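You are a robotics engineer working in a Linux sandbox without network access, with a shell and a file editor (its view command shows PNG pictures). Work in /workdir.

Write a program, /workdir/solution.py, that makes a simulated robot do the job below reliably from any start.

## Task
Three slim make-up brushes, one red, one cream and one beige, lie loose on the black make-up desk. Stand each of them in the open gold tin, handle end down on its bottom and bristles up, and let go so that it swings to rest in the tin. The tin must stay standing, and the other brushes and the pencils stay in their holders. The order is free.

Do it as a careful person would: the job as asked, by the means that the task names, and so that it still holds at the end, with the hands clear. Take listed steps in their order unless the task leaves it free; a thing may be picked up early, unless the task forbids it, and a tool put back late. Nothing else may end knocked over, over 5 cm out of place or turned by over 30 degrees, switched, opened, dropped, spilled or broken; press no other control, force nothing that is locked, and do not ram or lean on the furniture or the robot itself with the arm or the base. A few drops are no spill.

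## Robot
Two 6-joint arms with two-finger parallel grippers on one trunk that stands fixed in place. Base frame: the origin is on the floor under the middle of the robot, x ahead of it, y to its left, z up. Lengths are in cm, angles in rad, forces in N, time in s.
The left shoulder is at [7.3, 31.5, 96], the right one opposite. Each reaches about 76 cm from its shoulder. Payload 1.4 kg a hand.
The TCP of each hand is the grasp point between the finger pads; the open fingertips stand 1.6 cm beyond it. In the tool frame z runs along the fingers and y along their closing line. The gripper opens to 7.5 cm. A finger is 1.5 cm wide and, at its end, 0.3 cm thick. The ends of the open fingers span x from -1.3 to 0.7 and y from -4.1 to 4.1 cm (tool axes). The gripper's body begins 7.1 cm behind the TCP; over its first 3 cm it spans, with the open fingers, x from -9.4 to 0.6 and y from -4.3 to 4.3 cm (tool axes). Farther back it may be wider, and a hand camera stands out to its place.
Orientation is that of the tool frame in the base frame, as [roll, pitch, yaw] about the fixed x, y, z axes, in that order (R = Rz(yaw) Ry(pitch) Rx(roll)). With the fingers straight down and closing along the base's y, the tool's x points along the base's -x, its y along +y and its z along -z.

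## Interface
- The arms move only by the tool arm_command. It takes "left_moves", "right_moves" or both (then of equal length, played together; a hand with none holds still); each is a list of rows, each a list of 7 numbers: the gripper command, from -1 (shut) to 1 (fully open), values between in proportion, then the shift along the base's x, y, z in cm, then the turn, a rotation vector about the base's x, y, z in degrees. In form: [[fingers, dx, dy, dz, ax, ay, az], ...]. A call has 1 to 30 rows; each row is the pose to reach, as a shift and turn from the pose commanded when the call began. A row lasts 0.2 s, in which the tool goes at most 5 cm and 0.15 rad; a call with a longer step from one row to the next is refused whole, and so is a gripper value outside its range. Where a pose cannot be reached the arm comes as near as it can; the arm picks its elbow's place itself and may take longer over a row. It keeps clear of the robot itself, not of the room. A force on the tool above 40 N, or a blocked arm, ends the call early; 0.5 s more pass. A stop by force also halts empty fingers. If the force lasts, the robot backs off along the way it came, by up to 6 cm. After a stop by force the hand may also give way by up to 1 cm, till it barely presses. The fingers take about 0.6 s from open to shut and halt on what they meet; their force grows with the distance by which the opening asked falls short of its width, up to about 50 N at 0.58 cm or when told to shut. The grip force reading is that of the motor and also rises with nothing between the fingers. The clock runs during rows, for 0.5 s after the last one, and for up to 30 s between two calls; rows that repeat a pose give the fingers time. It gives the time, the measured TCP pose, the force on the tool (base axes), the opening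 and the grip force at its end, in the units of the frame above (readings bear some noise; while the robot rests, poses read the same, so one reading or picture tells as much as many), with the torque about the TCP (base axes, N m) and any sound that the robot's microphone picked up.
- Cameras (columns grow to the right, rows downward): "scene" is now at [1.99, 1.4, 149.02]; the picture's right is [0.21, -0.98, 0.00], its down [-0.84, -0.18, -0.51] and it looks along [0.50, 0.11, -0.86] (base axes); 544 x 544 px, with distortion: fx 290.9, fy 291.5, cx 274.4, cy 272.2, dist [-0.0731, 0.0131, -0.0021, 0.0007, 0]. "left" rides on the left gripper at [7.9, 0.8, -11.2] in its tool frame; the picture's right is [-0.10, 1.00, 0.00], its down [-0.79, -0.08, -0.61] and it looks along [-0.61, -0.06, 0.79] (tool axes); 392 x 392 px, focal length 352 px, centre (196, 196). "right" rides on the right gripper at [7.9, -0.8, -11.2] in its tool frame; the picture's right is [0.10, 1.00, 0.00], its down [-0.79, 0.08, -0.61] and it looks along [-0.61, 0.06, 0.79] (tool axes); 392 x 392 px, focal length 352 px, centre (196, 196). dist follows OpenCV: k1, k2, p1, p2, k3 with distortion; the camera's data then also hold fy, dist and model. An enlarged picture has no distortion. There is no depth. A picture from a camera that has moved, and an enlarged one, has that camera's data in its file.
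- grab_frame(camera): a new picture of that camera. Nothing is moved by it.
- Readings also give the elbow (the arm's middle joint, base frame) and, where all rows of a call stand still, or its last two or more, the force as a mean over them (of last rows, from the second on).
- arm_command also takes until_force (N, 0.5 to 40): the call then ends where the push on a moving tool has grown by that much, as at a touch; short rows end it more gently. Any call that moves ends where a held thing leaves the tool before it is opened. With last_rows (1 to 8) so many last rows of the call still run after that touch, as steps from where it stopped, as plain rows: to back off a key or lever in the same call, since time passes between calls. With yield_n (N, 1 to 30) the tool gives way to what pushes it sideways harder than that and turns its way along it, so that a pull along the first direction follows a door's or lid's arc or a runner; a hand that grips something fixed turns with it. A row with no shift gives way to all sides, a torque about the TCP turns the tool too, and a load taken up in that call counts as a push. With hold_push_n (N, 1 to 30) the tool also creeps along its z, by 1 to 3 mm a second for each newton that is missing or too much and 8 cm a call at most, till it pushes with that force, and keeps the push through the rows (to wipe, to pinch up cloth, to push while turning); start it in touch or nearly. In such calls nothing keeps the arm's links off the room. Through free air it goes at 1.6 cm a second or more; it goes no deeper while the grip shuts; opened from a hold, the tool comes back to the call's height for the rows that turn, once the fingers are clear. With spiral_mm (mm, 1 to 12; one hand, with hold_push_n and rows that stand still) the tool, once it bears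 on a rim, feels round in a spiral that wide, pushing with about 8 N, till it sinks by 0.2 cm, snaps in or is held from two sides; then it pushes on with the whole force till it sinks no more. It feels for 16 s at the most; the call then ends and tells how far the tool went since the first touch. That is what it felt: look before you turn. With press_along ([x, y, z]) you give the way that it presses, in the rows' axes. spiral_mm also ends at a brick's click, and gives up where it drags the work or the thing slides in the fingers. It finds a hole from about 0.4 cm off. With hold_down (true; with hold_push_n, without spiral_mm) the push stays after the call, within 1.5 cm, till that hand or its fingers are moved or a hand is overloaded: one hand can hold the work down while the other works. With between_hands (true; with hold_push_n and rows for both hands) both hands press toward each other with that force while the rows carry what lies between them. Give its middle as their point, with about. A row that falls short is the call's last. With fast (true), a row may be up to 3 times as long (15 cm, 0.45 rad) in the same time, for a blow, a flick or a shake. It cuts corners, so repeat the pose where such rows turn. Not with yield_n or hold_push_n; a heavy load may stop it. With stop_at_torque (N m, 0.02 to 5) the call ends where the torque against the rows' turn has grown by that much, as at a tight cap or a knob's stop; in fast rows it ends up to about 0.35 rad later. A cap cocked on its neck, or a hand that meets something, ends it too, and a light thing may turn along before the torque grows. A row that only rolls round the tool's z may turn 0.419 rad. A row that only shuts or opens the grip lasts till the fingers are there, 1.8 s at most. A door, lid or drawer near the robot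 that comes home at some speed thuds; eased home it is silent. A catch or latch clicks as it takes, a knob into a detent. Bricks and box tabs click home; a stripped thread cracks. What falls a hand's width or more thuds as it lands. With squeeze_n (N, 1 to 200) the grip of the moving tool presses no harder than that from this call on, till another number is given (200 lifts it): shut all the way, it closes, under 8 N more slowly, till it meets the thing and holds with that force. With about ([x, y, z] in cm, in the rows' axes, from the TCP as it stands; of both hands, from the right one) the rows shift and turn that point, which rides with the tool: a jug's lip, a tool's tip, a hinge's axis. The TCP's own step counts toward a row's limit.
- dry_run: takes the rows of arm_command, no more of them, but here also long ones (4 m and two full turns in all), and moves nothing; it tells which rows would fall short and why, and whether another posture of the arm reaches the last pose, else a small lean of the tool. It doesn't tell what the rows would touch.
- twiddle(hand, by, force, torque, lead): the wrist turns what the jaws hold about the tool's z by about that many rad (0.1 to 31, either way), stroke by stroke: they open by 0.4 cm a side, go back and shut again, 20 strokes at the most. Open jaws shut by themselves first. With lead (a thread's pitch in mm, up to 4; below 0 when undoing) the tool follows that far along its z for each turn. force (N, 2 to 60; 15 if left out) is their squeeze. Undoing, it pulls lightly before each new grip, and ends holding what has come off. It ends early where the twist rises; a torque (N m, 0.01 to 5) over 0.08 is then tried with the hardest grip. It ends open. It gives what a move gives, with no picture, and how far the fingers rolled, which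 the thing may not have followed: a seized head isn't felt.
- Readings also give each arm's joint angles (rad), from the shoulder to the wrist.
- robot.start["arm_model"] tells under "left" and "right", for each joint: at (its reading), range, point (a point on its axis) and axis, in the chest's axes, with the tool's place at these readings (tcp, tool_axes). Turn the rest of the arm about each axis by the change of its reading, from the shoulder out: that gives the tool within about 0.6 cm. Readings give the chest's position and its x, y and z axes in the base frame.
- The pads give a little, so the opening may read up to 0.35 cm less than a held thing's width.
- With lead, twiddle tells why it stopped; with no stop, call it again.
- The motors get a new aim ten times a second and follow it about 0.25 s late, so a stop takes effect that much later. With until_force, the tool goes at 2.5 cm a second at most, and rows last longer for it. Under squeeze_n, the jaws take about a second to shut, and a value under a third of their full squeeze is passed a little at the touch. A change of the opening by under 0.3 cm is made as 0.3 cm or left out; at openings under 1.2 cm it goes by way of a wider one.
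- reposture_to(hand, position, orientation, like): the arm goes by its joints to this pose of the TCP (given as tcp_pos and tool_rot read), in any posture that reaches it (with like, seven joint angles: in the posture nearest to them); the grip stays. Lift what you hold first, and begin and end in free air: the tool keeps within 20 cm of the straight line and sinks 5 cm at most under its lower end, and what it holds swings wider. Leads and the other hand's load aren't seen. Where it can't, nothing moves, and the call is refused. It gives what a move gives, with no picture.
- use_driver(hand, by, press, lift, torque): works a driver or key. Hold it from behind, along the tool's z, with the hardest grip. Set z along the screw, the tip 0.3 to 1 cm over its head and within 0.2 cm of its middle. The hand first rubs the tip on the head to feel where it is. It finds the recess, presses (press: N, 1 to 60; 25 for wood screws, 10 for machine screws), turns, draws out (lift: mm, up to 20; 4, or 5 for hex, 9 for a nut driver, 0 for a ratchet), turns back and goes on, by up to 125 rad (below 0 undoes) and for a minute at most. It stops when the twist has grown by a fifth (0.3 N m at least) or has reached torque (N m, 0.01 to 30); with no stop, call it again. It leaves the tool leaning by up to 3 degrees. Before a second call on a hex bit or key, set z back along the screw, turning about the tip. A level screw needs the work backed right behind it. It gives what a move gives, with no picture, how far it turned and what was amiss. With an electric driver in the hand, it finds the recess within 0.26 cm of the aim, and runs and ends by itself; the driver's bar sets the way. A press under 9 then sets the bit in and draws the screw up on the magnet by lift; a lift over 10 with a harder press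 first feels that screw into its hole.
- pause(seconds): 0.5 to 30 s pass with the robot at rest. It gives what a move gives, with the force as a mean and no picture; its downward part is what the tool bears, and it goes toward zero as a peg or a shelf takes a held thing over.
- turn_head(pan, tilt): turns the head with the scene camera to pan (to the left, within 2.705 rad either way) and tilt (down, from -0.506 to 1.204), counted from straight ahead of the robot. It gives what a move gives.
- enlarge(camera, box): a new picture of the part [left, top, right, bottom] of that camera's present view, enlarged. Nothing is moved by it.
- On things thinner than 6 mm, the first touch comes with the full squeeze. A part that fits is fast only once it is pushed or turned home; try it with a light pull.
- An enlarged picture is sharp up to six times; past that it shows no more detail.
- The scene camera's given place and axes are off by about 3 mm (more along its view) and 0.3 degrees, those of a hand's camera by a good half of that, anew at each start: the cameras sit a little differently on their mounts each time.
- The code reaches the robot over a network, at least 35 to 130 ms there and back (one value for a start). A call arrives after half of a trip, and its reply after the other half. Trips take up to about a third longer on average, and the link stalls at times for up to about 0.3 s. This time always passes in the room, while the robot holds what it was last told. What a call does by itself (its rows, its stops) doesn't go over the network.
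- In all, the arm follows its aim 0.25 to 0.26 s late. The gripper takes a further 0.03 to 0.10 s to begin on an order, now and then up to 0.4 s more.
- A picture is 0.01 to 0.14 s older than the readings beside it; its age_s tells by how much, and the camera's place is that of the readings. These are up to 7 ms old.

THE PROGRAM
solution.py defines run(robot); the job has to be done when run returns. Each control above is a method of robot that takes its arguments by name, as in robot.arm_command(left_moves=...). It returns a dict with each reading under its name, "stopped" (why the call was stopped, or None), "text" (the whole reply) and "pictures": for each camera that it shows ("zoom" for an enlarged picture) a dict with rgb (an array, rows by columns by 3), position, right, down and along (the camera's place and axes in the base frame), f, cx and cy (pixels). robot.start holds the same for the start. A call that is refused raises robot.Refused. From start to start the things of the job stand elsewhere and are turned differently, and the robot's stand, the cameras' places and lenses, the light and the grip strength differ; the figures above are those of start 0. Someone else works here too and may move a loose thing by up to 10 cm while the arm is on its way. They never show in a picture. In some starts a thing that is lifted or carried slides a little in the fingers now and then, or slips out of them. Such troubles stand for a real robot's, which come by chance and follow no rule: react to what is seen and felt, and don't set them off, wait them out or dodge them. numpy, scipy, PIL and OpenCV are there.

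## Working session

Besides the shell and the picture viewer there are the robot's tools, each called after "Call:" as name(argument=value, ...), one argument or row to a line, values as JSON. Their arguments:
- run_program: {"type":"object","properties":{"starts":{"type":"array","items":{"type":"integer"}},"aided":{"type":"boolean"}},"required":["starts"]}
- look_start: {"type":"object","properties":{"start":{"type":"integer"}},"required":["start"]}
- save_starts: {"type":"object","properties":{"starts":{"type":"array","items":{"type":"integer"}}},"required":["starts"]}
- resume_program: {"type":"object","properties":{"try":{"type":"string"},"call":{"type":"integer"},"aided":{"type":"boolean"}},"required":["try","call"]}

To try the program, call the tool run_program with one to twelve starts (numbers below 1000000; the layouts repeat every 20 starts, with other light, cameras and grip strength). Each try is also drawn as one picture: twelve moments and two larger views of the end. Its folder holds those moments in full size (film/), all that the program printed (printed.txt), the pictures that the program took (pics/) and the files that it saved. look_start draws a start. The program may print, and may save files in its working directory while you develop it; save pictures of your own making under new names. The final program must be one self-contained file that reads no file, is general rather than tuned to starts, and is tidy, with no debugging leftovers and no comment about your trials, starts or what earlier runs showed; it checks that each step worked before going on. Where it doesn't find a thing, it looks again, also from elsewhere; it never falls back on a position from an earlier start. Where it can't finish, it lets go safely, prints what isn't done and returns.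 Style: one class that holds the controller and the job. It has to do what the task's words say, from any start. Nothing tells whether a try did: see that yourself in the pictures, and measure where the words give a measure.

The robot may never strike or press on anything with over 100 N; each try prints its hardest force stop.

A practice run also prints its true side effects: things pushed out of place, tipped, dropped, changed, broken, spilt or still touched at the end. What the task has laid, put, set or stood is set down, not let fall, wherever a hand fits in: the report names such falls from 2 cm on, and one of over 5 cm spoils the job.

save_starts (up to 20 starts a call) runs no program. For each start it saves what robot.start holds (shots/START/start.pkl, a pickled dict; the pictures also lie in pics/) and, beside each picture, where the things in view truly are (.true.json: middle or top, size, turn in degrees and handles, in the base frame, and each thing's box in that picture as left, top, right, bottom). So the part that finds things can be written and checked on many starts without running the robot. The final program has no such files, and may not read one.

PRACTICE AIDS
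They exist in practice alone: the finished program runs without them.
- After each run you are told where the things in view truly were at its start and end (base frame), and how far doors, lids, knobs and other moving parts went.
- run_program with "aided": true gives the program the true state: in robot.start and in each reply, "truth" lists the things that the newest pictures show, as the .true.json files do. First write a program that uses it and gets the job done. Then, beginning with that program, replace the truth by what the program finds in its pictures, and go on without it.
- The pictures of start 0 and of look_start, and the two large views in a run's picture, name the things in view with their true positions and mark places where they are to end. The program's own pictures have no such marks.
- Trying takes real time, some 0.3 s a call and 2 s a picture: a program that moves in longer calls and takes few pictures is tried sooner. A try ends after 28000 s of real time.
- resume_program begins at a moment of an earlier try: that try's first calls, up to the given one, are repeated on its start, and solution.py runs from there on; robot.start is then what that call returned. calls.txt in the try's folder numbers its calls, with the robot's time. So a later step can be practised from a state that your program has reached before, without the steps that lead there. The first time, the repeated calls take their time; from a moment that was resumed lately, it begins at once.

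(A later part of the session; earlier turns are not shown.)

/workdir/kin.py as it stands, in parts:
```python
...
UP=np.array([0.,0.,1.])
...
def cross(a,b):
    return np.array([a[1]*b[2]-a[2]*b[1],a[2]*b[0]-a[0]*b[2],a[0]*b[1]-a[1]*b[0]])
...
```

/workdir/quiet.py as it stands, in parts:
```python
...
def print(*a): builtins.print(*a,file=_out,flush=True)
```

Call:
run_program(
  starts=[22,25,28,31,34,35,37,33],
  aided=true,
)

```text
start 22: the program ran to its end; ended at 122 s after 125 calls; force stops 0; side effects: none; picture: runs/006_start22/film.png
truly, at the start (base frame, cm): blending brush middle [46.1, 19.2, 74.5], turned 0.0 degrees; gold tin top [55.9, 27.7, 74.4], turned 149.0 degrees; brow brush middle [47.0, -1.0, 74.5], turned 0.0 degrees; eyeshadow brush middle [39.6, 8.4, 74.5], turned 0.0 degrees; foundation cap middle [39.9, -19.1, 83.0], turned 8.0 degrees; foundation bottle middle [39.9, -19.1, 78.3], turned 8.0 degrees; perfume cap middle [36.2, -24.2, 78.6], turned 20.0 degrees; powder tin middle [55.9, 27.7, 78.1], turned 149.0 degrees; body balm jar middle [51.3, 40.4, 77.6], turned 0.0 degrees; perfume bottle middle [36.2, -24.2, 75.9], turned 20.0 degrees; contour brush middle [50.6, 53.5, 82.2], turned 2.0 degrees; face mist bottle middle [40.4, -30.6, 79.9], turned -8.0 degrees; kabuki brush middle [46.2, -26.7, 77.5], turned 0.0 degrees; blush brush middle [44.3, 58.2, 82.7], turned -1.0 degrees; lash glue box middle [51.8, -20.5, 75.0], turned 5.0 degrees; brush holder middle [45.9, 55.6, 78.2], turned 8.0 degrees
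truly, at the end (base frame, cm): blending brush middle [58.7, 28.8, 83.4], turned 79.0 degrees; gold tin top [56.6, 27.7, 74.4], turned 152.0 degrees; brow brush middle [58.5, 27.0, 81.9], turned 98.0 degrees; eyeshadow brush middle [58.6, 28.0, 81.9], turned 74.0 degrees; face mist pump middle [40.4, -30.6, 87.3], slid to -0.0 (shut 0.0, open 0.5); foundation cap middle [39.9, -19.1, 83.0], turned 8.0 degrees; perfume cap middle [36.2, -24.2, 78.6], turned 20.0 degrees; blush brush middle [44.3, 58.2, 82.7], turned -1.0 degrees; face mist bottle middle [40.4, -30.6, 79.9], turned -8.0 degrees; string light button middle [1.1, 42.2, 109.2], slid to -0.0 (shut 0.0, open 0.3); perfume bottle middle [36.2, -24.2, 75.9], turned 20.0 degrees; foundation bottle middle [39.9, -19.1, 78.3], turned 8.0 degrees; contour brush middle [50.6, 53.5, 82.2], turned 2.0 degrees; powder compact lid middle [39.1, -39.2, 75.4], turned to -0.0 degrees (shut 0.0, open 125.0); fan brush middle [50.1, 59.2, 83.4], turned -2.0 degrees; kabuki brush middle [46.2, -26.7, 77.5], turned 0.0 degrees
truly, parts that move: string light button slides from 0 (shut) to 3 (open) mm: -0 at the start, -0 to -0 on the way, -0 at the end; eyeshadow palette lid turns from 0 (shut) to 125 (open) degrees: -0 at the start, -0 to -0 on the way, -0 at the end; face mist pump slides from 0 (shut) to 5 (open) mm: -0 at the start, -0 to -0 on the way, -0 at the end; bulb mirror button slides from 0 (shut) to 3 (open) mm: -0 at the start, -0 to -0 on the way, -0 at the end; far tower top drawer slides from 0 (shut) to 270 (open) mm: 0 at the start, 0 to 0 on the way, 0 at the end; powder compact lid turns from 0 (shut) to 125 (open) degrees: -0 at the start, -0 to -0 on the way, -0 at the end

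start 25: the program ran to its end; ended at 163 s after 159 calls; force stops 0; side effects: none; picture: runs/006_start25/film.png
truly, at the start (base frame, cm): blending brush middle [46.1, 24.2, 74.5], turned 0.0 degrees; gold tin top [53.6, 18.6, 74.4], turned 33.0 degrees; brow brush middle [47.0, 4.0, 74.5], turned 0.0 degrees; eyeshadow brush middle [39.6, 13.4, 74.5], turned 0.0 degrees; body balm jar lid middle [51.3, 45.4, 80.5], turned 0.0 degrees; foundation cap middle [39.9, -14.1, 83.0], turned 8.0 degrees; body balm jar middle [51.3, 45.4, 77.6], turned 0.0 degrees; contour brush middle [50.6, 58.5, 82.2], turned 2.0 degrees; foundation bottle middle [39.9, -14.1, 78.3], turned 8.0 degrees; perfume cap middle [36.2, -19.2, 78.6], turned 20.0 degrees; face mist pump middle [40.4, -25.6, 87.3], slid to -0.0 (shut 0.0, open 0.5); powder tin middle [53.6, 18.6, 78.1], turned 33.0 degrees; perfume bottle middle [36.2, -19.2, 75.9], turned 20.0 degrees; brush holder middle [45.9, 60.6, 78.2], turned 8.0 degrees; braided hair piece middle [59.4, 56.9, 81.3], turned 0.0 degrees; face mist bottle middle [40.4, -25.6, 79.9], turned -8.0 degrees
truly, at the end (base frame, cm): blending brush middle [56.2, 17.9, 82.5], turned 71.0 degrees; brow brush middle [55.0, 16.5, 82.6], turned 66.0 degrees; eyeshadow brush middle [55.5, 17.2, 81.8], turned 82.0 degrees; face mist pump middle [40.4, -25.6, 87.3], slid to -0.0 (shut 0.0, open 0.5); perfume cap middle [36.2, -19.2, 78.6], turned 20.0 degrees; face mist bottle middle [40.4, -25.6, 79.9], turned -8.0 degrees; foundation cap middle [39.9, -14.1, 83.0], turned 8.0 degrees; blush brush middle [44.3, 63.2, 82.7], turned -1.0 degrees; perfume bottle middle [36.2, -19.2, 75.9], turned 20.0 degrees; powder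 compact lid middle [39.1, -34.2, 75.4], turned to -0.0 degrees (shut 0.0, open 125.0); powder compact middle [39.1, -34.2, 74.5], turned 10.0 degrees; foundation bottle middle [39.9, -14.1, 78.3], turned 8.0 degrees; contour brush middle [50.6, 58.5, 82.2], turned 2.0 degrees; kabuki brush middle [46.2, -21.7, 77.5], turned 0.0 degrees; lipstick cap middle [48.8, -26.1, 79.4], turned 0.0 degrees; mascara wand middle [52.2, -26.0, 81.9], turned 0.0 degrees
truly, parts that move: face mist pump slides from 0 (shut) to 5 (open) mm: -0 at the start, -0 to -0 on the way, -0 at the end; powder compact lid turns from 0 (shut) to 125 (open) degrees: -0 at the start, -0 to -0 on the way, -0 at the end; bulb mirror button slides from 0 (shut) to 3 (open) mm: -0 at the start, -0 to -0 on the way, -0 at the end; far tower top drawer slides from 0 (shut) to 270 (open) mm: 0 at the start, 0 to 0 on the way, 0 at the end

start 28: the program crashed; ended at 5 s after 5 calls; force stops 0; side effects: none; picture: runs/006_start28/film.png
truly, at the start (base frame, cm): blending brush middle [46.1, 24.2, 74.5], turned 0.0 degrees; gold tin top [56.0, 13.3, 74.4], turned 165.0 degrees; brow brush middle [47.0, 4.0, 74.5], turned 0.0 degrees; eyeshadow brush middle [39.6, 13.4, 74.5], turned 0.0 degrees; foundation cap middle [39.9, -14.1, 83.0], turned 8.0 degrees; foundation bottle middle [39.9, -14.1, 78.3], turned 8.0 degrees; perfume cap middle [36.2, -19.2, 78.6], turned 20.0 degrees; blush brush middle [44.3, 63.2, 82.7], turned -1.0 degrees; face mist pump middle [40.4, -25.6, 87.3], slid to -0.0 (shut 0.0, open 0.5); perfume bottle middle [36.2, -19.2, 75.9], turned 20.0 degrees; eyeshadow palette lid middle [33.1, 71.3, 75.4], turned to -0.0 degrees (shut 0.0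, open 125.0); eyeshadow palette middle [33.1, 71.3, 74.5], turned 20.0 degrees; face mist bottle middle [40.4, -25.6, 79.9], turned -8.0 degrees; kabuki brush middle [46.2, -21.7, 77.5], turned 0.0 degrees; brush holder middle [45.9, 60.6, 78.2], turned 8.0 degrees; fan brush middle [50.1, 64.2, 83.4], turned -2.0 degrees
truly, at the end (base frame, cm): blending brush middle [46.1, 24.2, 74.5], turned 0.0 degrees; brow brush middle [47.0, 4.0, 74.5], turned 0.0 degrees; eyeshadow brush middle [39.6, 13.4, 74.5], turned 0.0 degrees; face mist pump middle [40.4, -25.6, 87.3], slid to -0.0 (shut 0.0, open 0.5); perfume cap middle [36.2, -19.2, 78.6], turned 20.0 degrees; face mist bottle middle [40.4, -25.6, 79.9], turned -8.0 degrees; foundation cap middle [39.9, -14.1, 83.0], turned 8.0 degrees; blush brush middle [44.3, 63.2, 82.7], turned -1.0 degrees; perfume bottle middle [36.2, -19.2, 75.9], turned 20.0 degrees; powder compact lid middle [39.1, -34.2, 75.4], turned to -0.0 degrees (shut 0.0, open 125.0); powder compact middle [39.1, -34.2, 74.5], turned 10.0 degrees; foundation bottle middle [39.9, -14.1, 78.3], turned 8.0 degrees; kabuki brush middle [46.2, -21.7, 77.5], turned 0.0 degrees; lipstick cap middle [48.8, -26.1, 79.4], turned 0.0 degrees; contour brush middle [50.6, 58.5, 82.2], turned 2.0 degrees; mascara wand middle [52.2, -26.0, 81.9], turned 0.0 degrees
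truly, parts that move: face mist pump slides from 0 (shut) to 5 (open) mm: -0 at the start, -0 to -0 on the way, -0 at the end; eyeshadow palette lid turns from 0 (shut) to 125 (open) degrees: -0 at the start, -0 to -0 on the way, -0 at the end; powder compact lid turns from 0 (shut) to 125 (open) degrees: -0 at the start, -0 to -0 on the way, -0 at the end
Traceback (most recent call last):
  File "solution.py", line 207, in run
    s.zoom([50,16,74],2.4); s.upd('survey'); print('SURVEY'); s.tell(); s.zoom(s.tin+UP*9,5); s.upd('tin')
                                                                               ^^^^^
AttributeError: 'Aid' object has no attribute 'tin'

start 31: the program ran to its end; ended at 133 s after 129 calls; force stops 0; side effects: none; picture: runs/006_start31/film.png
truly, at the start (base frame, cm): blending brush middle [46.1, 24.2, 74.5], turned 0.0 degrees; gold tin top [56.9, 33.9, 74.4], turned -172.0 degrees; brow brush middle [47.0, 4.0, 74.5], turned 0.0 degrees; eyeshadow brush middle [39.6, 13.4, 74.5], turned 0.0 degrees; foundation cap middle [39.9, -14.1, 83.0], turned 8.0 degrees; foundation bottle middle [39.9, -14.1, 78.3], turned 8.0 degrees; perfume cap middle [36.2, -19.2, 78.6], turned 20.0 degrees; perfume bottle middle [36.2, -19.2, 75.9], turned 20.0 degrees; face mist bottle middle [40.4, -25.6, 79.9], turned -8.0 degrees; kabuki brush middle [46.2, -21.7, 77.5], turned 0.0 degrees; lash glue box middle [51.8, -15.5, 75.0], turned 5.0 degrees; body balm jar lid middle [51.3, 45.4, 80.5], turned 0.0 degrees; blotting paper pack middle [43.4, -30.4, 74.2], turned 28.0 degrees; body balm jar middle [51.3, 45.4, 77.6], turned 0.0 degrees; powder compact lid middle [39.1, -34.2, 75.4], turned to -0.0 degrees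 (shut 0.0, open 125.0); powder compact middle [39.1, -34.2, 74.5], turned 10.0 degrees
truly, at the end (base frame, cm): blending brush middle [60.1, 34.8, 82.8], turned 82.0 degrees; gold tin top [57.9, 34.0, 74.4], turned -174.0 degrees; brow brush middle [59.5, 32.9, 81.7], turned 55.0 degrees; eyeshadow brush middle [59.8, 33.9, 81.9], turned 81.0 degrees; face mist pump middle [40.4, -25.6, 87.3], slid to -0.0 (shut 0.0, open 0.5); string light button middle [1.1, 47.2, 109.2], slid to -0.0 (shut 0.0, open 0.3); perfume cap middle [36.2, -19.2, 78.6], turned 20.0 degrees; face mist bottle middle [40.4, -25.6, 79.9], turned -8.0 degrees; foundation cap middle [39.9, -14.1, 83.0], turned 8.0 degrees; blush brush middle [44.3, 63.2, 82.7], turned -1.0 degrees; perfume bottle middle [36.2, -19.2, 75.9], turned 20.0 degrees; powder compact lid middle [39.1, -34.2, 75.4], turned to -0.0 degrees (shut 0.0, open 125.0); powder compact middle [39.1, -34.2, 74.5], turned 10.0 degrees; foundation bottle middle [39.9, -14.1, 78.3], turned 8.0 degrees; contour brush middle [50.6, 58.5, 82.2], turned 2.0 degrees; kabuki brush middle [46.2, -21.7, 77.5], turned 0.0 degrees
truly, parts that move: powder compact lid turns from 0 (shut) to 125 (open) degrees: -0 at the start, -0 to -0 on the way, -0 at the end; face mist pump slides from 0 (shut) to 5 (open) mm: -0 at the start, -0 to -0 on the way, -0 at the end; string light button slides from 0 (shut) to 3 (open) mm: -0 at the start, -0 to -0 on the way, -0 at the end; bulb mirror button slides from 0 (shut) to 3 (open) mm: -0 at the start, -0 to -0 on the way, -0 at the end; far tower top drawer slides from 0 (shut) to 270 (open) mm: 0 at the start, 0 to 0 on the way, 0 at the end

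start 34: the program ran to its end; ended at 130 s after 133 calls; force stops 0; side effects: none; picture: runs/006_start34/film.png
truly, at the start (base frame, cm): blending brush middle [51.1, 24.2, 74.5], turned 0.0 degrees; gold tin top [58.9, 32.5, 74.4], turned 70.0 degrees; brow brush middle [52.0, 4.0, 74.5], turned 0.0 degrees; eyeshadow brush middle [44.6, 13.4, 74.5], turned 0.0 degrees; foundation cap middle [44.9, -14.1, 83.0], turned 8.0 degrees; string light button middle [6.1, 47.2, 109.2], slid to -0.0 (shut 0.0, open 0.3); foundation bottle middle [44.9, -14.1, 78.3], turned 8.0 degrees; perfume cap middle [41.2, -19.2, 78.6], turned 20.0 degrees; perfume bottle middle [41.2, -19.2, 75.9], turned 20.0 degrees; body balm jar lid middle [56.3, 45.4, 80.5], turned 0.0 degrees; powder tin middle [58.9, 32.5, 78.1], turned 70.0 degrees; face mist bottle middle [45.4, -25.6, 79.9], turned -8.0 degrees; body balm jar middle [56.3, 45.4, 77.6], turned 0.0 degrees; kabuki brush middle [51.2, -21.7, 77.5], turned 0.0 degrees; blush brush middle [49.3, 63.2, 82.7], turned -1.0 degrees; lash glue box middle [56.8, -15.5, 75.0], turned 5.0 degrees
truly, at the end (base frame, cm): blending brush middle [62.9, 32.3, 82.5], turned 92.0 degrees; gold tin top [60.6, 32.0, 74.4], turned 75.0 degrees; brow brush middle [62.0, 30.6, 81.9], turned 120.0 degrees; eyeshadow brush middle [62.4, 31.4, 81.9], turned 80.0 degrees; string light button middle [6.1, 47.2, 109.2], slid to -0.0 (shut 0.0, open 0.3); face mist pump middle [45.4, -25.6, 87.3], slid to -0.0 (shut 0.0, open 0.5); perfume cap middle [41.2, -19.2, 78.6], turned 20.0 degrees; face mist bottle middle [45.4, -25.6, 79.9], turned -8.0 degrees; foundation cap middle [44.9, -14.1, 83.0], turned 8.0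 degrees; perfume bottle middle [41.2, -19.2, 75.9], turned 20.0 degrees; blush brush middle [49.3, 63.2, 82.7], turned -1.0 degrees; powder compact lid middle [44.1, -34.2, 75.4], turned to -0.0 degrees (shut 0.0, open 125.0); powder compact middle [44.1, -34.2, 74.5], turned 10.0 degrees; foundation bottle middle [44.9, -14.1, 78.3], turned 8.0 degrees; blotting paper pack middle [48.4, -30.4, 74.2], turned 28.0 degrees; kabuki brush middle [51.2, -21.7, 77.5], turned 0.0 degrees
truly, parts that move: string light button slides from 0 (shut) to 3 (open) mm: -0 at the start, -0 to -0 on the way, -0 at the end; eyeshadow palette lid turns from 0 (shut) to 125 (open) degrees: -0 at the start, -0 to -0 on the way, -0 at the end; face mist pump slides from 0 (shut) to 5 (open) mm: -0 at the start, -0 to -0 on the way, -0 at the end; powder compact lid turns from 0 (shut) to 125 (open) degrees: -0 at the start, -0 to -0 on the way, -0 at the end; bulb mirror button slides from 0 (shut) to 3 (open) mm: -0 at the start, -0 to -0 on the way, -0 at the end; far tower top drawer slides from 0 (shut) to 270 (open) mm: 0 at the start, 0 to 0 on the way, 0 at the end

start 35: the program ran to its end; ended at 132 s after 128 calls; force stops 0; side effects: none; picture: runs/006_start35/film.png
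truly, at the start (base frame, cm): blending brush middle [51.1, 24.2, 74.5], turned 0.0 degrees; gold tin top [64.9, 9.4, 74.4], turned 39.0 degrees; brow brush middle [52.0, 4.0, 74.5], turned 0.0 degrees; eyeshadow brush middle [44.6, 13.4, 74.5], turned 0.0 degrees; foundation cap middle [44.9, -14.1, 83.0], turned 8.0 degrees; perfume cap middle [41.2, -19.2, 78.6], turned 20.0 degrees; face mist pump middle [45.4, -25.6, 87.3], slid to -0.0 (shut 0.0, open 0.5); foundation bottle middle [44.9, -14.1, 78.3], turned 8.0 degrees; perfume bottle middle [41.2, -19.2, 75.9], turned 20.0 degrees; face mist bottle middle [45.4, -25.6, 79.9], turned -8.0 degrees; string light button middle [6.1, 47.2, 109.2], slid to -0.0 (shut 0.0, open 0.3); body balm jar lid middle [56.3, 45.4, 80.5], turned 0.0 degrees; kabuki brush middle [51.2, -21.7, 77.5], turned 0.0 degrees; body balm jar middle [56.3, 45.4, 77.6], turned 0.0 degrees; lipstick cap middle [53.8, -26.1, 79.4], turned 0.0 degrees; lash glue box middle [56.8, -15.5, 75.0], turned 5.0 degrees
truly, at the end (base frame, cm): blending brush middle [67.8, 8.1, 82.5], turned 68.0 degrees; gold tin top [65.5, 8.6, 74.4], turned 36.0 degrees; brow brush middle [66.3, 6.8, 81.9], turned 91.0 degrees; eyeshadow brush middle [67.1, 7.4, 81.9], turned 35.0 degrees; string light button middle [6.1, 47.2, 109.2], slid to -0.0 (shut 0.0, open 0.3); face mist pump middle [45.4, -25.6, 87.3], slid to -0.0 (shut 0.0, open 0.5); perfume cap middle [41.2, -19.2, 78.6], turned 20.0 degrees; face mist bottle middle [45.4, -25.6, 79.9], turned -8.0 degrees; foundation cap middle [44.9, -14.1, 83.0], turned 8.0 degrees; perfume bottle middle [41.2, -19.2, 75.9], turned 20.0 degrees; blush brush middle [49.3, 63.2, 82.7], turned -1.0 degrees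; powder compact lid middle [44.1, -34.2, 75.4], turned to -0.0 degrees (shut 0.0, open 125.0); powder compact middle [44.1, -34.2, 74.5], turned 10.0 degrees; foundation bottle middle [44.9, -14.1, 78.3], turned 8.0 degrees; kabuki brush middle [51.2, -21.7, 77.5], turned 0.0 degrees; blotting paper pack middle [48.4, -30.4, 74.2], turned 28.0 degrees
truly, parts that move: face mist pump slides from 0 (shut) to 5 (open) mm: -0 at the start, -0 to -0 on the way, -0 at the end; string light button slides from 0 (shut) to 3 (open) mm: -0 at the start, -0 to -0 on the way, -0 at the end; powder compact lid turns from 0 (shut) to 125 (open) degrees: -0 at the start, -0 to -0 on the way, -0 at the end; far tower top drawer slides from 0 (shut) to 270 (open) mm: 0 at the start, 0 to 0 on the way, 0 at the end; bulb mirror button slides from 0 (shut) to 3 (open) mm: -0 at the start, -0 to -0 on the way, -0 at the end

start 37: the program crashed; ended at 6 s after 5 calls; force stops 0; side effects: none; picture: runs/006_start37/film.png
truly, at the start (base frame, cm): blending brush middle [46.1, 19.2, 74.5], turned 0.0 degrees; brow brush middle [47.0, -1.0, 74.5], turned 0.0 degrees; eyeshadow brush middle [39.6, 8.4, 74.5], turned 0.0 degrees; foundation cap middle [39.9, -19.1, 83.0], turned 8.0 degrees; foundation bottle middle [39.9, -19.1, 78.3], turned 8.0 degrees; perfume cap middle [36.2, -24.2, 78.6], turned 20.0 degrees; perfume bottle middle [36.2, -24.2, 75.9], turned 20.0 degrees; face mist pump middle [40.4, -30.6, 87.3], slid to -0.0 (shut 0.0, open 0.5); face mist bottle middle [40.4, -30.6, 79.9], turned -8.0 degrees; kabuki brush middle [46.2, -26.7, 77.5], turned 0.0 degrees; powder brush middle [61.0, -5.7, 82.7], turned 2.0 degrees; lash glue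 box middle [51.8, -20.5, 75.0], turned 5.0 degrees; powder tin middle [53.3, 8.1, 78.1], turned -89.0 degrees; body balm jar lid middle [51.3, 40.4, 80.5], turned 0.0 degrees; lipstick cap middle [48.8, -31.1, 79.4], turned 0.0 degrees; mascara wand middle [52.2, -31.0, 81.9], turned 0.0 degrees
truly, at the end (base frame, cm): blending brush middle [46.1, 19.2, 74.5], turned 0.0 degrees; brow brush middle [47.0, -1.0, 74.5], turned 0.0 degrees; eyeshadow brush middle [39.6, 8.4, 74.5], turned 0.0 degrees; face mist pump middle [40.4, -30.6, 87.3], slid to -0.0 (shut 0.0, open 0.5); foundation cap middle [39.9, -19.1, 83.0], turned 8.0 degrees; perfume cap middle [36.2, -24.2, 78.6], turned 20.0 degrees; blush brush middle [44.3, 58.2, 82.7], turned -1.0 degrees; string light button middle [1.1, 42.2, 109.2], slid to -0.0 (shut 0.0, open 0.3); face mist bottle middle [40.4, -30.6, 79.9], turned -8.0 degrees; perfume bottle middle [36.2, -24.2, 75.9], turned 20.0 degrees; foundation bottle middle [39.9, -19.1, 78.3], turned 8.0 degrees; powder compact lid middle [39.1, -39.2, 75.4], turned to -0.0 degrees (shut 0.0, open 125.0); kabuki brush middle [46.2, -26.7, 77.5], turned 0.0 degrees; eyeshadow palette lid middle [33.1, 66.3, 75.4], turned to -0.0 degrees (shut 0.0, open 125.0); contour brush middle [50.6, 53.5, 82.2], turned 2.0 degrees; fan brush middle [50.1, 59.2, 83.4], turned -2.0 degrees
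truly, parts that move: face mist pump slides from 0 (shut) to 5 (open) mm: -0 at the start, -0 to -0 on the way, -0 at the end; powder compact lid turns from 0 (shut) to 125 (open) degrees: -0 at the start, -0 to -0 on the way, -0 at the end; eyeshadow palette lid turns from 0 (shut) to 125 (open) degrees: -0 at the start, -0 to -0 on the way, -0 at the end; string light button slides from 0 (shut) to 3 (open) mm: -0 at the start, -0 to -0 on the way, -0 at the end
Traceback (most recent call last):
  File "solution.py", line 207, in run
    s.zoom([50,16,74],2.4); s.upd('survey'); print('SURVEY'); s.tell(); s.zoom(s.tin+UP*9,5); s.upd('tin')
                                                                               ^^^^^
AttributeError: 'Aid' object has no attribute 'tin'

start 33: the program ran to its end; ended at 140 s after 130 calls; force stops 0; side effects: none; picture: runs/006_start33/film.png
truly, at the start (base frame, cm): blending brush middle [46.1, 24.2, 74.5], turned 0.0 degrees; gold tin top [62.1, 11.6, 74.4], turned 156.0 degrees; brow brush middle [47.0, 4.0, 74.5], turned 0.0 degrees; eyeshadow brush middle [39.6, 13.4, 74.5], turned 0.0 degrees; foundation cap middle [39.9, -14.1, 83.0], turned 8.0 degrees; foundation bottle middle [39.9, -14.1, 78.3], turned 8.0 degrees; perfume cap middle [36.2, -19.2, 78.6], turned 20.0 degrees; perfume bottle middle [36.2, -19.2, 75.9], turned 20.0 degrees; face mist pump middle [40.4, -25.6, 87.3], slid to -0.0 (shut 0.0, open 0.5); body balm jar lid middle [51.3, 45.4, 80.5], turned 0.0 degrees; face mist bottle middle [40.4, -25.6, 79.9], turned -8.0 degrees; kabuki brush middle [46.2, -21.7, 77.5], turned 0.0 degrees; body balm jar middle [51.3, 45.4, 77.6], turned 0.0 degrees; lash glue box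 middle [51.8, -15.5, 75.0], turned 5.0 degrees; powder brush middle [61.0, -0.7, 82.7], turned 2.0 degrees; blotting paper pack middle [43.4, -30.4, 74.2], turned 28.0 degrees
truly, at the end (base frame, cm): blending brush middle [65.4, 11.2, 82.8], turned 69.0 degrees; gold tin top [63.1, 11.3, 74.4], turned 156.0 degrees; brow brush middle [64.3, 9.7, 81.9], turned 62.0 degrees; eyeshadow brush middle [64.9, 10.4, 81.8], turned 68.0 degrees; face mist pump middle [40.4, -25.6, 87.3], slid to -0.0 (shut 0.0, open 0.5); string light button middle [1.1, 47.2, 109.2], slid to -0.0 (shut 0.0, open 0.3); perfume cap middle [36.2, -19.2, 78.6], turned 20.0 degrees; face mist bottle middle [40.4, -25.6, 79.9], turned -8.0 degrees; foundation cap middle [39.9, -14.1, 83.0], turned 8.0 degrees; blush brush middle [44.3, 63.2, 82.7], turned -1.0 degrees; perfume bottle middle [36.2, -19.2, 75.9], turned 20.0 degrees; powder compact lid middle [39.1, -34.2, 75.4], turned to -0.0 degrees (shut 0.0, open 125.0); powder compact middle [39.1, -34.2, 74.5], turned 10.0 degrees; foundation bottle middle [39.9, -14.1, 78.3], turned 8.0 degrees; contour brush middle [50.6, 58.5, 82.2], turned 2.0 degrees; kabuki brush middle [46.2, -21.7, 77.5], turned 0.0 degrees
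truly, parts that move: face mist pump slides from 0 (shut) to 5 (open) mm: -0 at the start, -0 to -0 on the way, -0 at the end; powder compact lid turns from 0 (shut) to 125 (open) degrees: -0 at the start, -0 to -0 on the way, -0 at the end; string light button slides from 0 (shut) to 3 (open) mm: -0 at the start, -0 to -0 on the way, -0 at the end; bulb mirror button slides from 0 (shut) to 3 (open) mm: -0 at the start, -0 to -0 on the way, -0 at the end; far tower top drawer slides from 0 (shut) to 270 (open) mm: 0 at the start, 0 to 0 on the way, 0 at the end
```

```bash
cd /workdir; for d in $(ls -d runs/006*); do echo $d; grep  "PICK\|MOVED\|EMPTY\|ERR\|LOST\|stopped\|reach" $d/out.txt | cut -c1-130; tail -3 $d/out.txt | tr -d "' {}"; done
```

```text
runs/006_start22
PICK eyeshadow brush [ 8.    0.31 19.85 11.5  17.    0.  ]
ERR [-0.03 -0.07 -0.02]
PICK blending brush [ 8.    0.35  7.23 12.5  22.    0.  ]
ERR [-0.12 -0.07 -0.16]
PICK brow brush [  8.     0.44  11.47   8.   -10.     0.  ]
PICK brow brush [ 8.    0.55 10.84 12.5  22.    0.  ]
ERR [-0.1   0.   -0.19]
blendingbrushcentre:[58.7,28.8,83.4],yaw:79.0,tilt:12,foot_top_z:[74.3,92.4]
eyeshadowbrushcentre:[58.6,28.0,81.9],yaw:74.0,tilt:31,foot_top_z:[74.1,89.6]
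browbrushcentre:[58.5,27.0,81.9],yaw:98.0,tilt:28,foot_top_z:[74.2,89.5]
runs/006_start25
PICK eyeshadow brush [ 8.    0.34  9.83 12.5  22.    0.  ]
MOVED [39.6  22.05 74.5 ] (array([37.9 , 13.85, 74.5 ]), array([-0.,  1.,  0.]))
LOST
PICK eyeshadow brush [ 7.5   0.32 16.44 12.5  17.   -5.  ]
ERR [-0.33 -0.03 -0.01]
PICK blending brush [  8.     0.37   2.62   4.   -20.     0.  ]
PICK blending brush [ 8.    0.61  6.69 12.5  22.    0.  ]
ERR [-0.15 -0.33 -0.01]
PICK brow brush [8.   0.37 2.85 8.   0.   0.  ]
PICK brow brush [ 8.    0.6   6.71 12.5  22.    0.  ]
ERR [-0.14 -0.27 -0.14]
blendingbrushcentre:[56.2,17.9,82.5],yaw:71.0,tilt:28,foot_top_z:[74.1,90.9]
eyeshadowbrushcentre:[55.5,17.2,81.8],yaw:82.0,tilt:32,foot_top_z:[74.1,89.6]
browbrushcentre:[55.0,16.5,82.6],yaw:66.0,tilt:11,foot_top_z:[74.3,91.0]
runs/006_start28
blendingbrushcentre:[46.1,24.2,74.5],yaw:0.0,tilt:90,foot_top_z:[74.0,75.0]
eyeshadowbrushcentre:[39.6,13.4,74.5],yaw:0.0,tilt:90,foot_top_z:[74.0,75.0]
browbrushcentre:[47.0,4.0,74.5],yaw:0.0,tilt:90,foot_top_z:[74.0,75.0]
runs/006_start31
PICK eyeshadow brush [ 8.    0.34 22.75 12.5  22.    0.  ]
ERR [-0.93  0.66  0.8 ]
PICK blending brush [ 8.    0.47  8.6  12.5  22.    0.  ]
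ERR [-0.61  0.26  0.93]
PICK brow brush [ 8.    0.37 14.95  8.    0.    0.  ]
PICK brow brush [ 8.    0.57 14.03 12.5  22.    0.  ]
ERR [-0.7   0.42  0.78]
blendingbrushcentre:[60.1,34.8,82.8],yaw:82.0,tilt:24,foot_top_z:[74.2,91.4]
eyeshadowbrushcentre:[59.8,33.9,81.9],yaw:81.0,tilt:30,foot_top_z:[74.2,89.7]
browbrushcentre:[59.5,32.9,81.7],yaw:55.0,tilt:30,foot_top_z:[74.1,89.3]
runs/006_start33
PICK eyeshadow brush [ 8.    0.34 15.29 12.5  22.    0.  ]
ERR [ 0.16 -0.45 -0.19]
PICK blending brush [ 8.    0.47  8.51 12.5  22.    0.  ]
ERR [ 0.19 -0.43 -0.33]
PICK brow brush [8.   0.37 9.   8.   0.   0.  ]
PICK brow brush [ 8.    0.56 14.45 12.5  22.    0.  ]
ERR [ 0.23 -0.33 -0.2 ]
blendingbrushcentre:[65.4,11.2,82.8],yaw:69.0,tilt:23,foot_top_z:[74.2,91.5]
eyeshadowbrushcentre:[64.9,10.4,81.8],yaw:68.0,tilt:32,foot_top_z:[74.2,89.5]
browbrushcentre:[64.3,9.7,81.9],yaw:62.0,tilt:28,foot_top_z:[74.2,89.5]
runs/006_start34
PICK eyeshadow brush [ 8.    0.32 18.47 11.5  17.    0.  ]
ERR [ 1.06 -1.32 -1.47]
PICK blending brush [ 8.    0.31  5.44 12.5  22.    0.  ]
ERR [ 0.95 -1.13 -1.62]
PICK brow brush [  8.     0.3   10.05   8.   -10.     0.  ]
PICK brow brush [ 8.    0.51 12.22 12.5  22.    0.  ]
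ERR [ 1.01 -1.39 -1.56]
blendingbrushcentre:[62.9,32.3,82.5],yaw:92.0,tilt:29,foot_top_z:[74.1,90.8]
eyeshadowbrushcentre:[62.4,31.4,81.9],yaw:80.0,tilt:30,foot_top_z:[74.2,89.7]
browbrushcentre:[62.0,30.6,81.9],yaw:120.0,tilt:28,foot_top_z:[74.1,89.6]
runs/006_start35
PICK eyeshadow brush [ 8.    0.33 12.7  11.5  17.    0.  ]
ERR [ 0.46 -0.11 -0.77]
PICK blending brush [ 8.    0.31  6.27 12.5  22.    0.  ]
ERR [ 0.26  0.37 -1.1 ]
PICK brow brush [  8.     0.3    5.95   8.   -10.     0.  ]
PICK brow brush [ 8.    0.48 13.05 12.5  22.    0.  ]
ERR [ 0.42 -0.09 -1.11]
blendingbrushcentre:[67.8,8.1,82.5],yaw:68.0,tilt:28,foot_top_z:[74.2,90.9]
eyeshadowbrushcentre:[67.1,7.4,81.9],yaw:35.0,tilt:31,foot_top_z:[74.1,89.6]
browbrushcentre:[66.3,6.8,81.9],yaw:91.0,tilt:28,foot_top_z:[74.1,89.6]
runs/006_start37
blendingbrushcentre:[46.1,19.2,74.5],yaw:0.0,tilt:90,foot_top_z:[74.0,75.0]
eyeshadowbrushcentre:[39.6,8.4,74.5],yaw:0.0,tilt:90,foot_top_z:[74.0,75.0]
browbrushcentre:[47.0,-1.0,74.5],yaw:0.0,tilt:90,foot_top_z:[74.0,75.0]
```

```bash
cd /workdir; cat > logs.py <<'E'
import pickle,glob,numpy as np,cv2
np.set_printoptions(precision=2,suppress=True,linewidth=200)
def entries(pat='runs/006*'):
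    for d in sorted(glob.glob(pat)):
        T={}
        for e in pickle.load(open(d+'/log.pkl','rb')):
            for t in e[3] or []:
                T[t['name']]=t
                if t['name']=='gold tin': T['tin']=np.array(t['top'][:2])
                if t['name']=='powder tin': T['tin']=np.array(t['centre'][:2])
            yield dict(run=d[-7:],cam=e[0],pic=e[1],now=e[2],T=dict(T),tag=e[4] if len(e)>4 else None,args=e[5:])
def mont(ims,cols,size,out='my/m.png'):
    ims=[cv2.resize(i,(size,int(size*i.shape[0]/i.shape[1])),interpolation=cv2.INTER_AREA) for i in ims]
    ims+=[ims[0]*0]*(-len(ims)%cols)
    cv2.imwrite(out,np.vstack([np.hstack(ims[i:i+cols]) for i in range(0,len(ims),cols)])[:,:,::-1])
E
cat > /tmp/d.py <<'E'
import sys; sys.path.insert(0,'.')
from logs import *
last=None; ims=[]
E=list(entries())
for e in E:
    t=e['T'].get('tin')
    if t is not None and last is not None and .15<np.linalg.norm(t-last[0])<5 and last[2]==e['run']: print(e['run'],last[1],'->',e['tag'],e['args'][:1],t-last[0])
    if t is not None: last=(t,e['tag'],e['run'])
for r in ('start25','start34','start35'):
    for tag in('survey','over','down','back','tin'):
        ims.append([e for e in E if e['run']==r and e['tag']==tag][-1 if tag!='survey' else -2]['pic']['rgb'])
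mont(ims,5,340)
E
python3 /tmp/d.py
```

```text
start22 in -> down ('eyeshadow brush',) [0.2 0. ]
start22 in -> down ('blending brush',) [0.4 0. ]
start25 in -> down ('brow brush',) [ 0.2 -0.1]
start31 in -> down ('blending brush',) [0.5 0.1]
start31 in -> down ('brow brush',) [0.4 0. ]
start33 in -> down ('blending brush',) [ 0.3 -0.1]
start33 in -> down ('brow brush',) [ 0.5 -0.2]
start34 in -> down ('eyeshadow brush',) [0.2 0. ]
start34 in -> down ('blending brush',) [0.2 0.1]
start34 in -> down ('brow brush',) [ 1.3 -0.6]
start35 in -> down ('eyeshadow brush',) [ 0.2 -0.1]
start35 downz -> back ('eyeshadow brush',) [-0.2  0. ]
start35 in -> down ('blending brush',) [ 0.2 -0.1]
start35 in -> down ('brow brush',) [ 0.4 -0.6]
```

View /workdir/my/m.png

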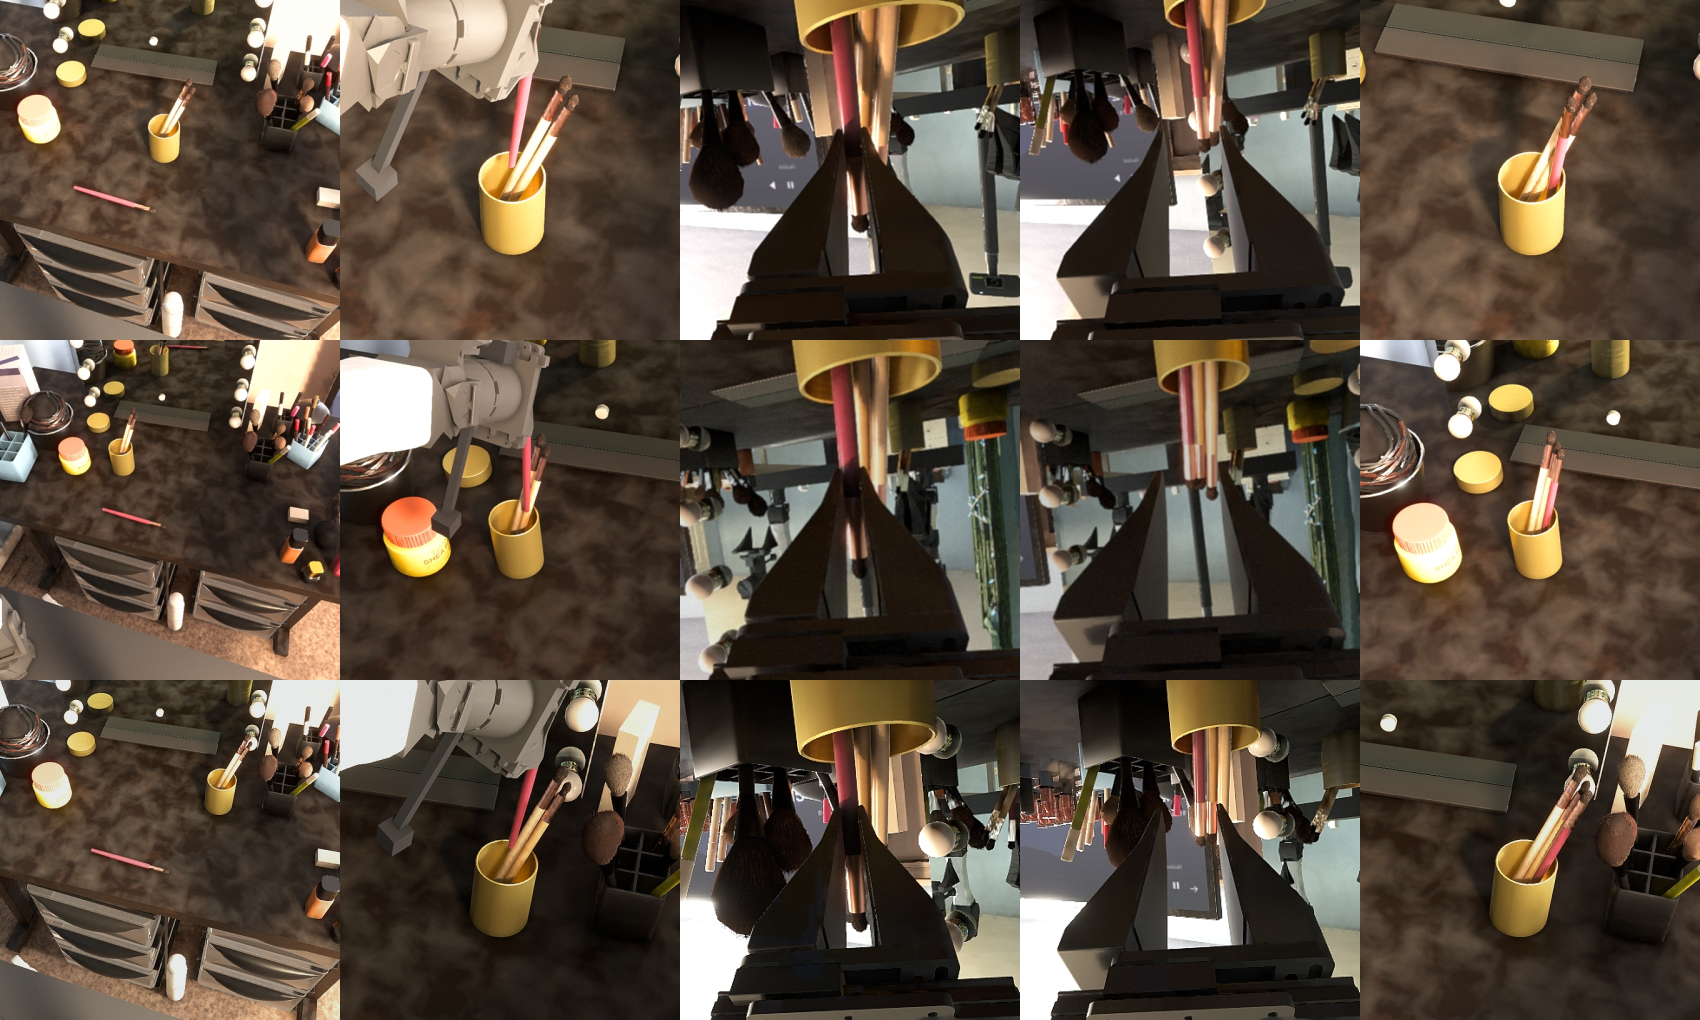

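```bash
cd /workdir; cat > vis.py <<'E'
import cv2
from scipy import ndimage
DESK=74.0
class View:
    """One undistorted picture with its camera."""
    def __init__(self, picture):
        self.rgb = np.asarray(picture["rgb"], np.float32)
        self.origin = np.array(picture["position"], float)
        self.axes = np.array([picture["right"], picture["down"], picture["along"]], float)
        self.f = picture["f"]
        self.centre = np.array([picture["cx"], picture["cy"]]) - 0.5
    def project(self, points):
        local = (np.asarray(points) - self.origin) @ self.axes.T
        return self.centre + self.f * local[..., :2] / np.maximum(local[..., 2:], 0.1)
    def sample(self, points):
        uv = self.project(points).astype(np.float32)
        return cv2.remap(self.rgb, uv, None, cv2.INTER_LINEAR, borderValue=(0, 0, 0))
E
cat > /tmp/e.py <<'E'
import sys; sys.path.insert(0,'.')
from logs import *
exec(open('kin.py').read()+open('vis.py').read())
cols={}
for e in entries():
    if e['tag'] in('close','hover','low','held'):
        t=e['T'][e['args'][0]]; v=View(e['pic'])
        if e['tag']=='held':
            p=np.array(e['now']['left_tcp_pos']);R=Rot.from_euler('xyz',e['now']['left_tool_rot']).as_matrix()
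            end=p+R@e['args'][1]; hd=R@e['args'][2]; n=R[:,1]
        else:
            a=np.radians(t['yaw']); hd=np.array([-np.sin(a),np.cos(a),0]); end=np.array(t['centre'])+hd*t['size'][2]/2; n=cross(UP,hd)
        S,Tt=np.meshgrid(np.arange(-1.5,19.5,.05),np.arange(-1.3,1.3,.05))
        cols.setdefault(e['tag'],[]).append(v.sample(end-hd*S[...,None]+n*Tt[...,None]).astype(np.uint8))
n=18
cv2.imwrite('my/m.png',np.hstack([np.vstack([c[i] for i in np.linspace(0,len(c)-1,n).astype(int)]) for c in cols.values()])[:,:,::-1])
E
python3 /tmp/e.py
```

```text
(no output)
```

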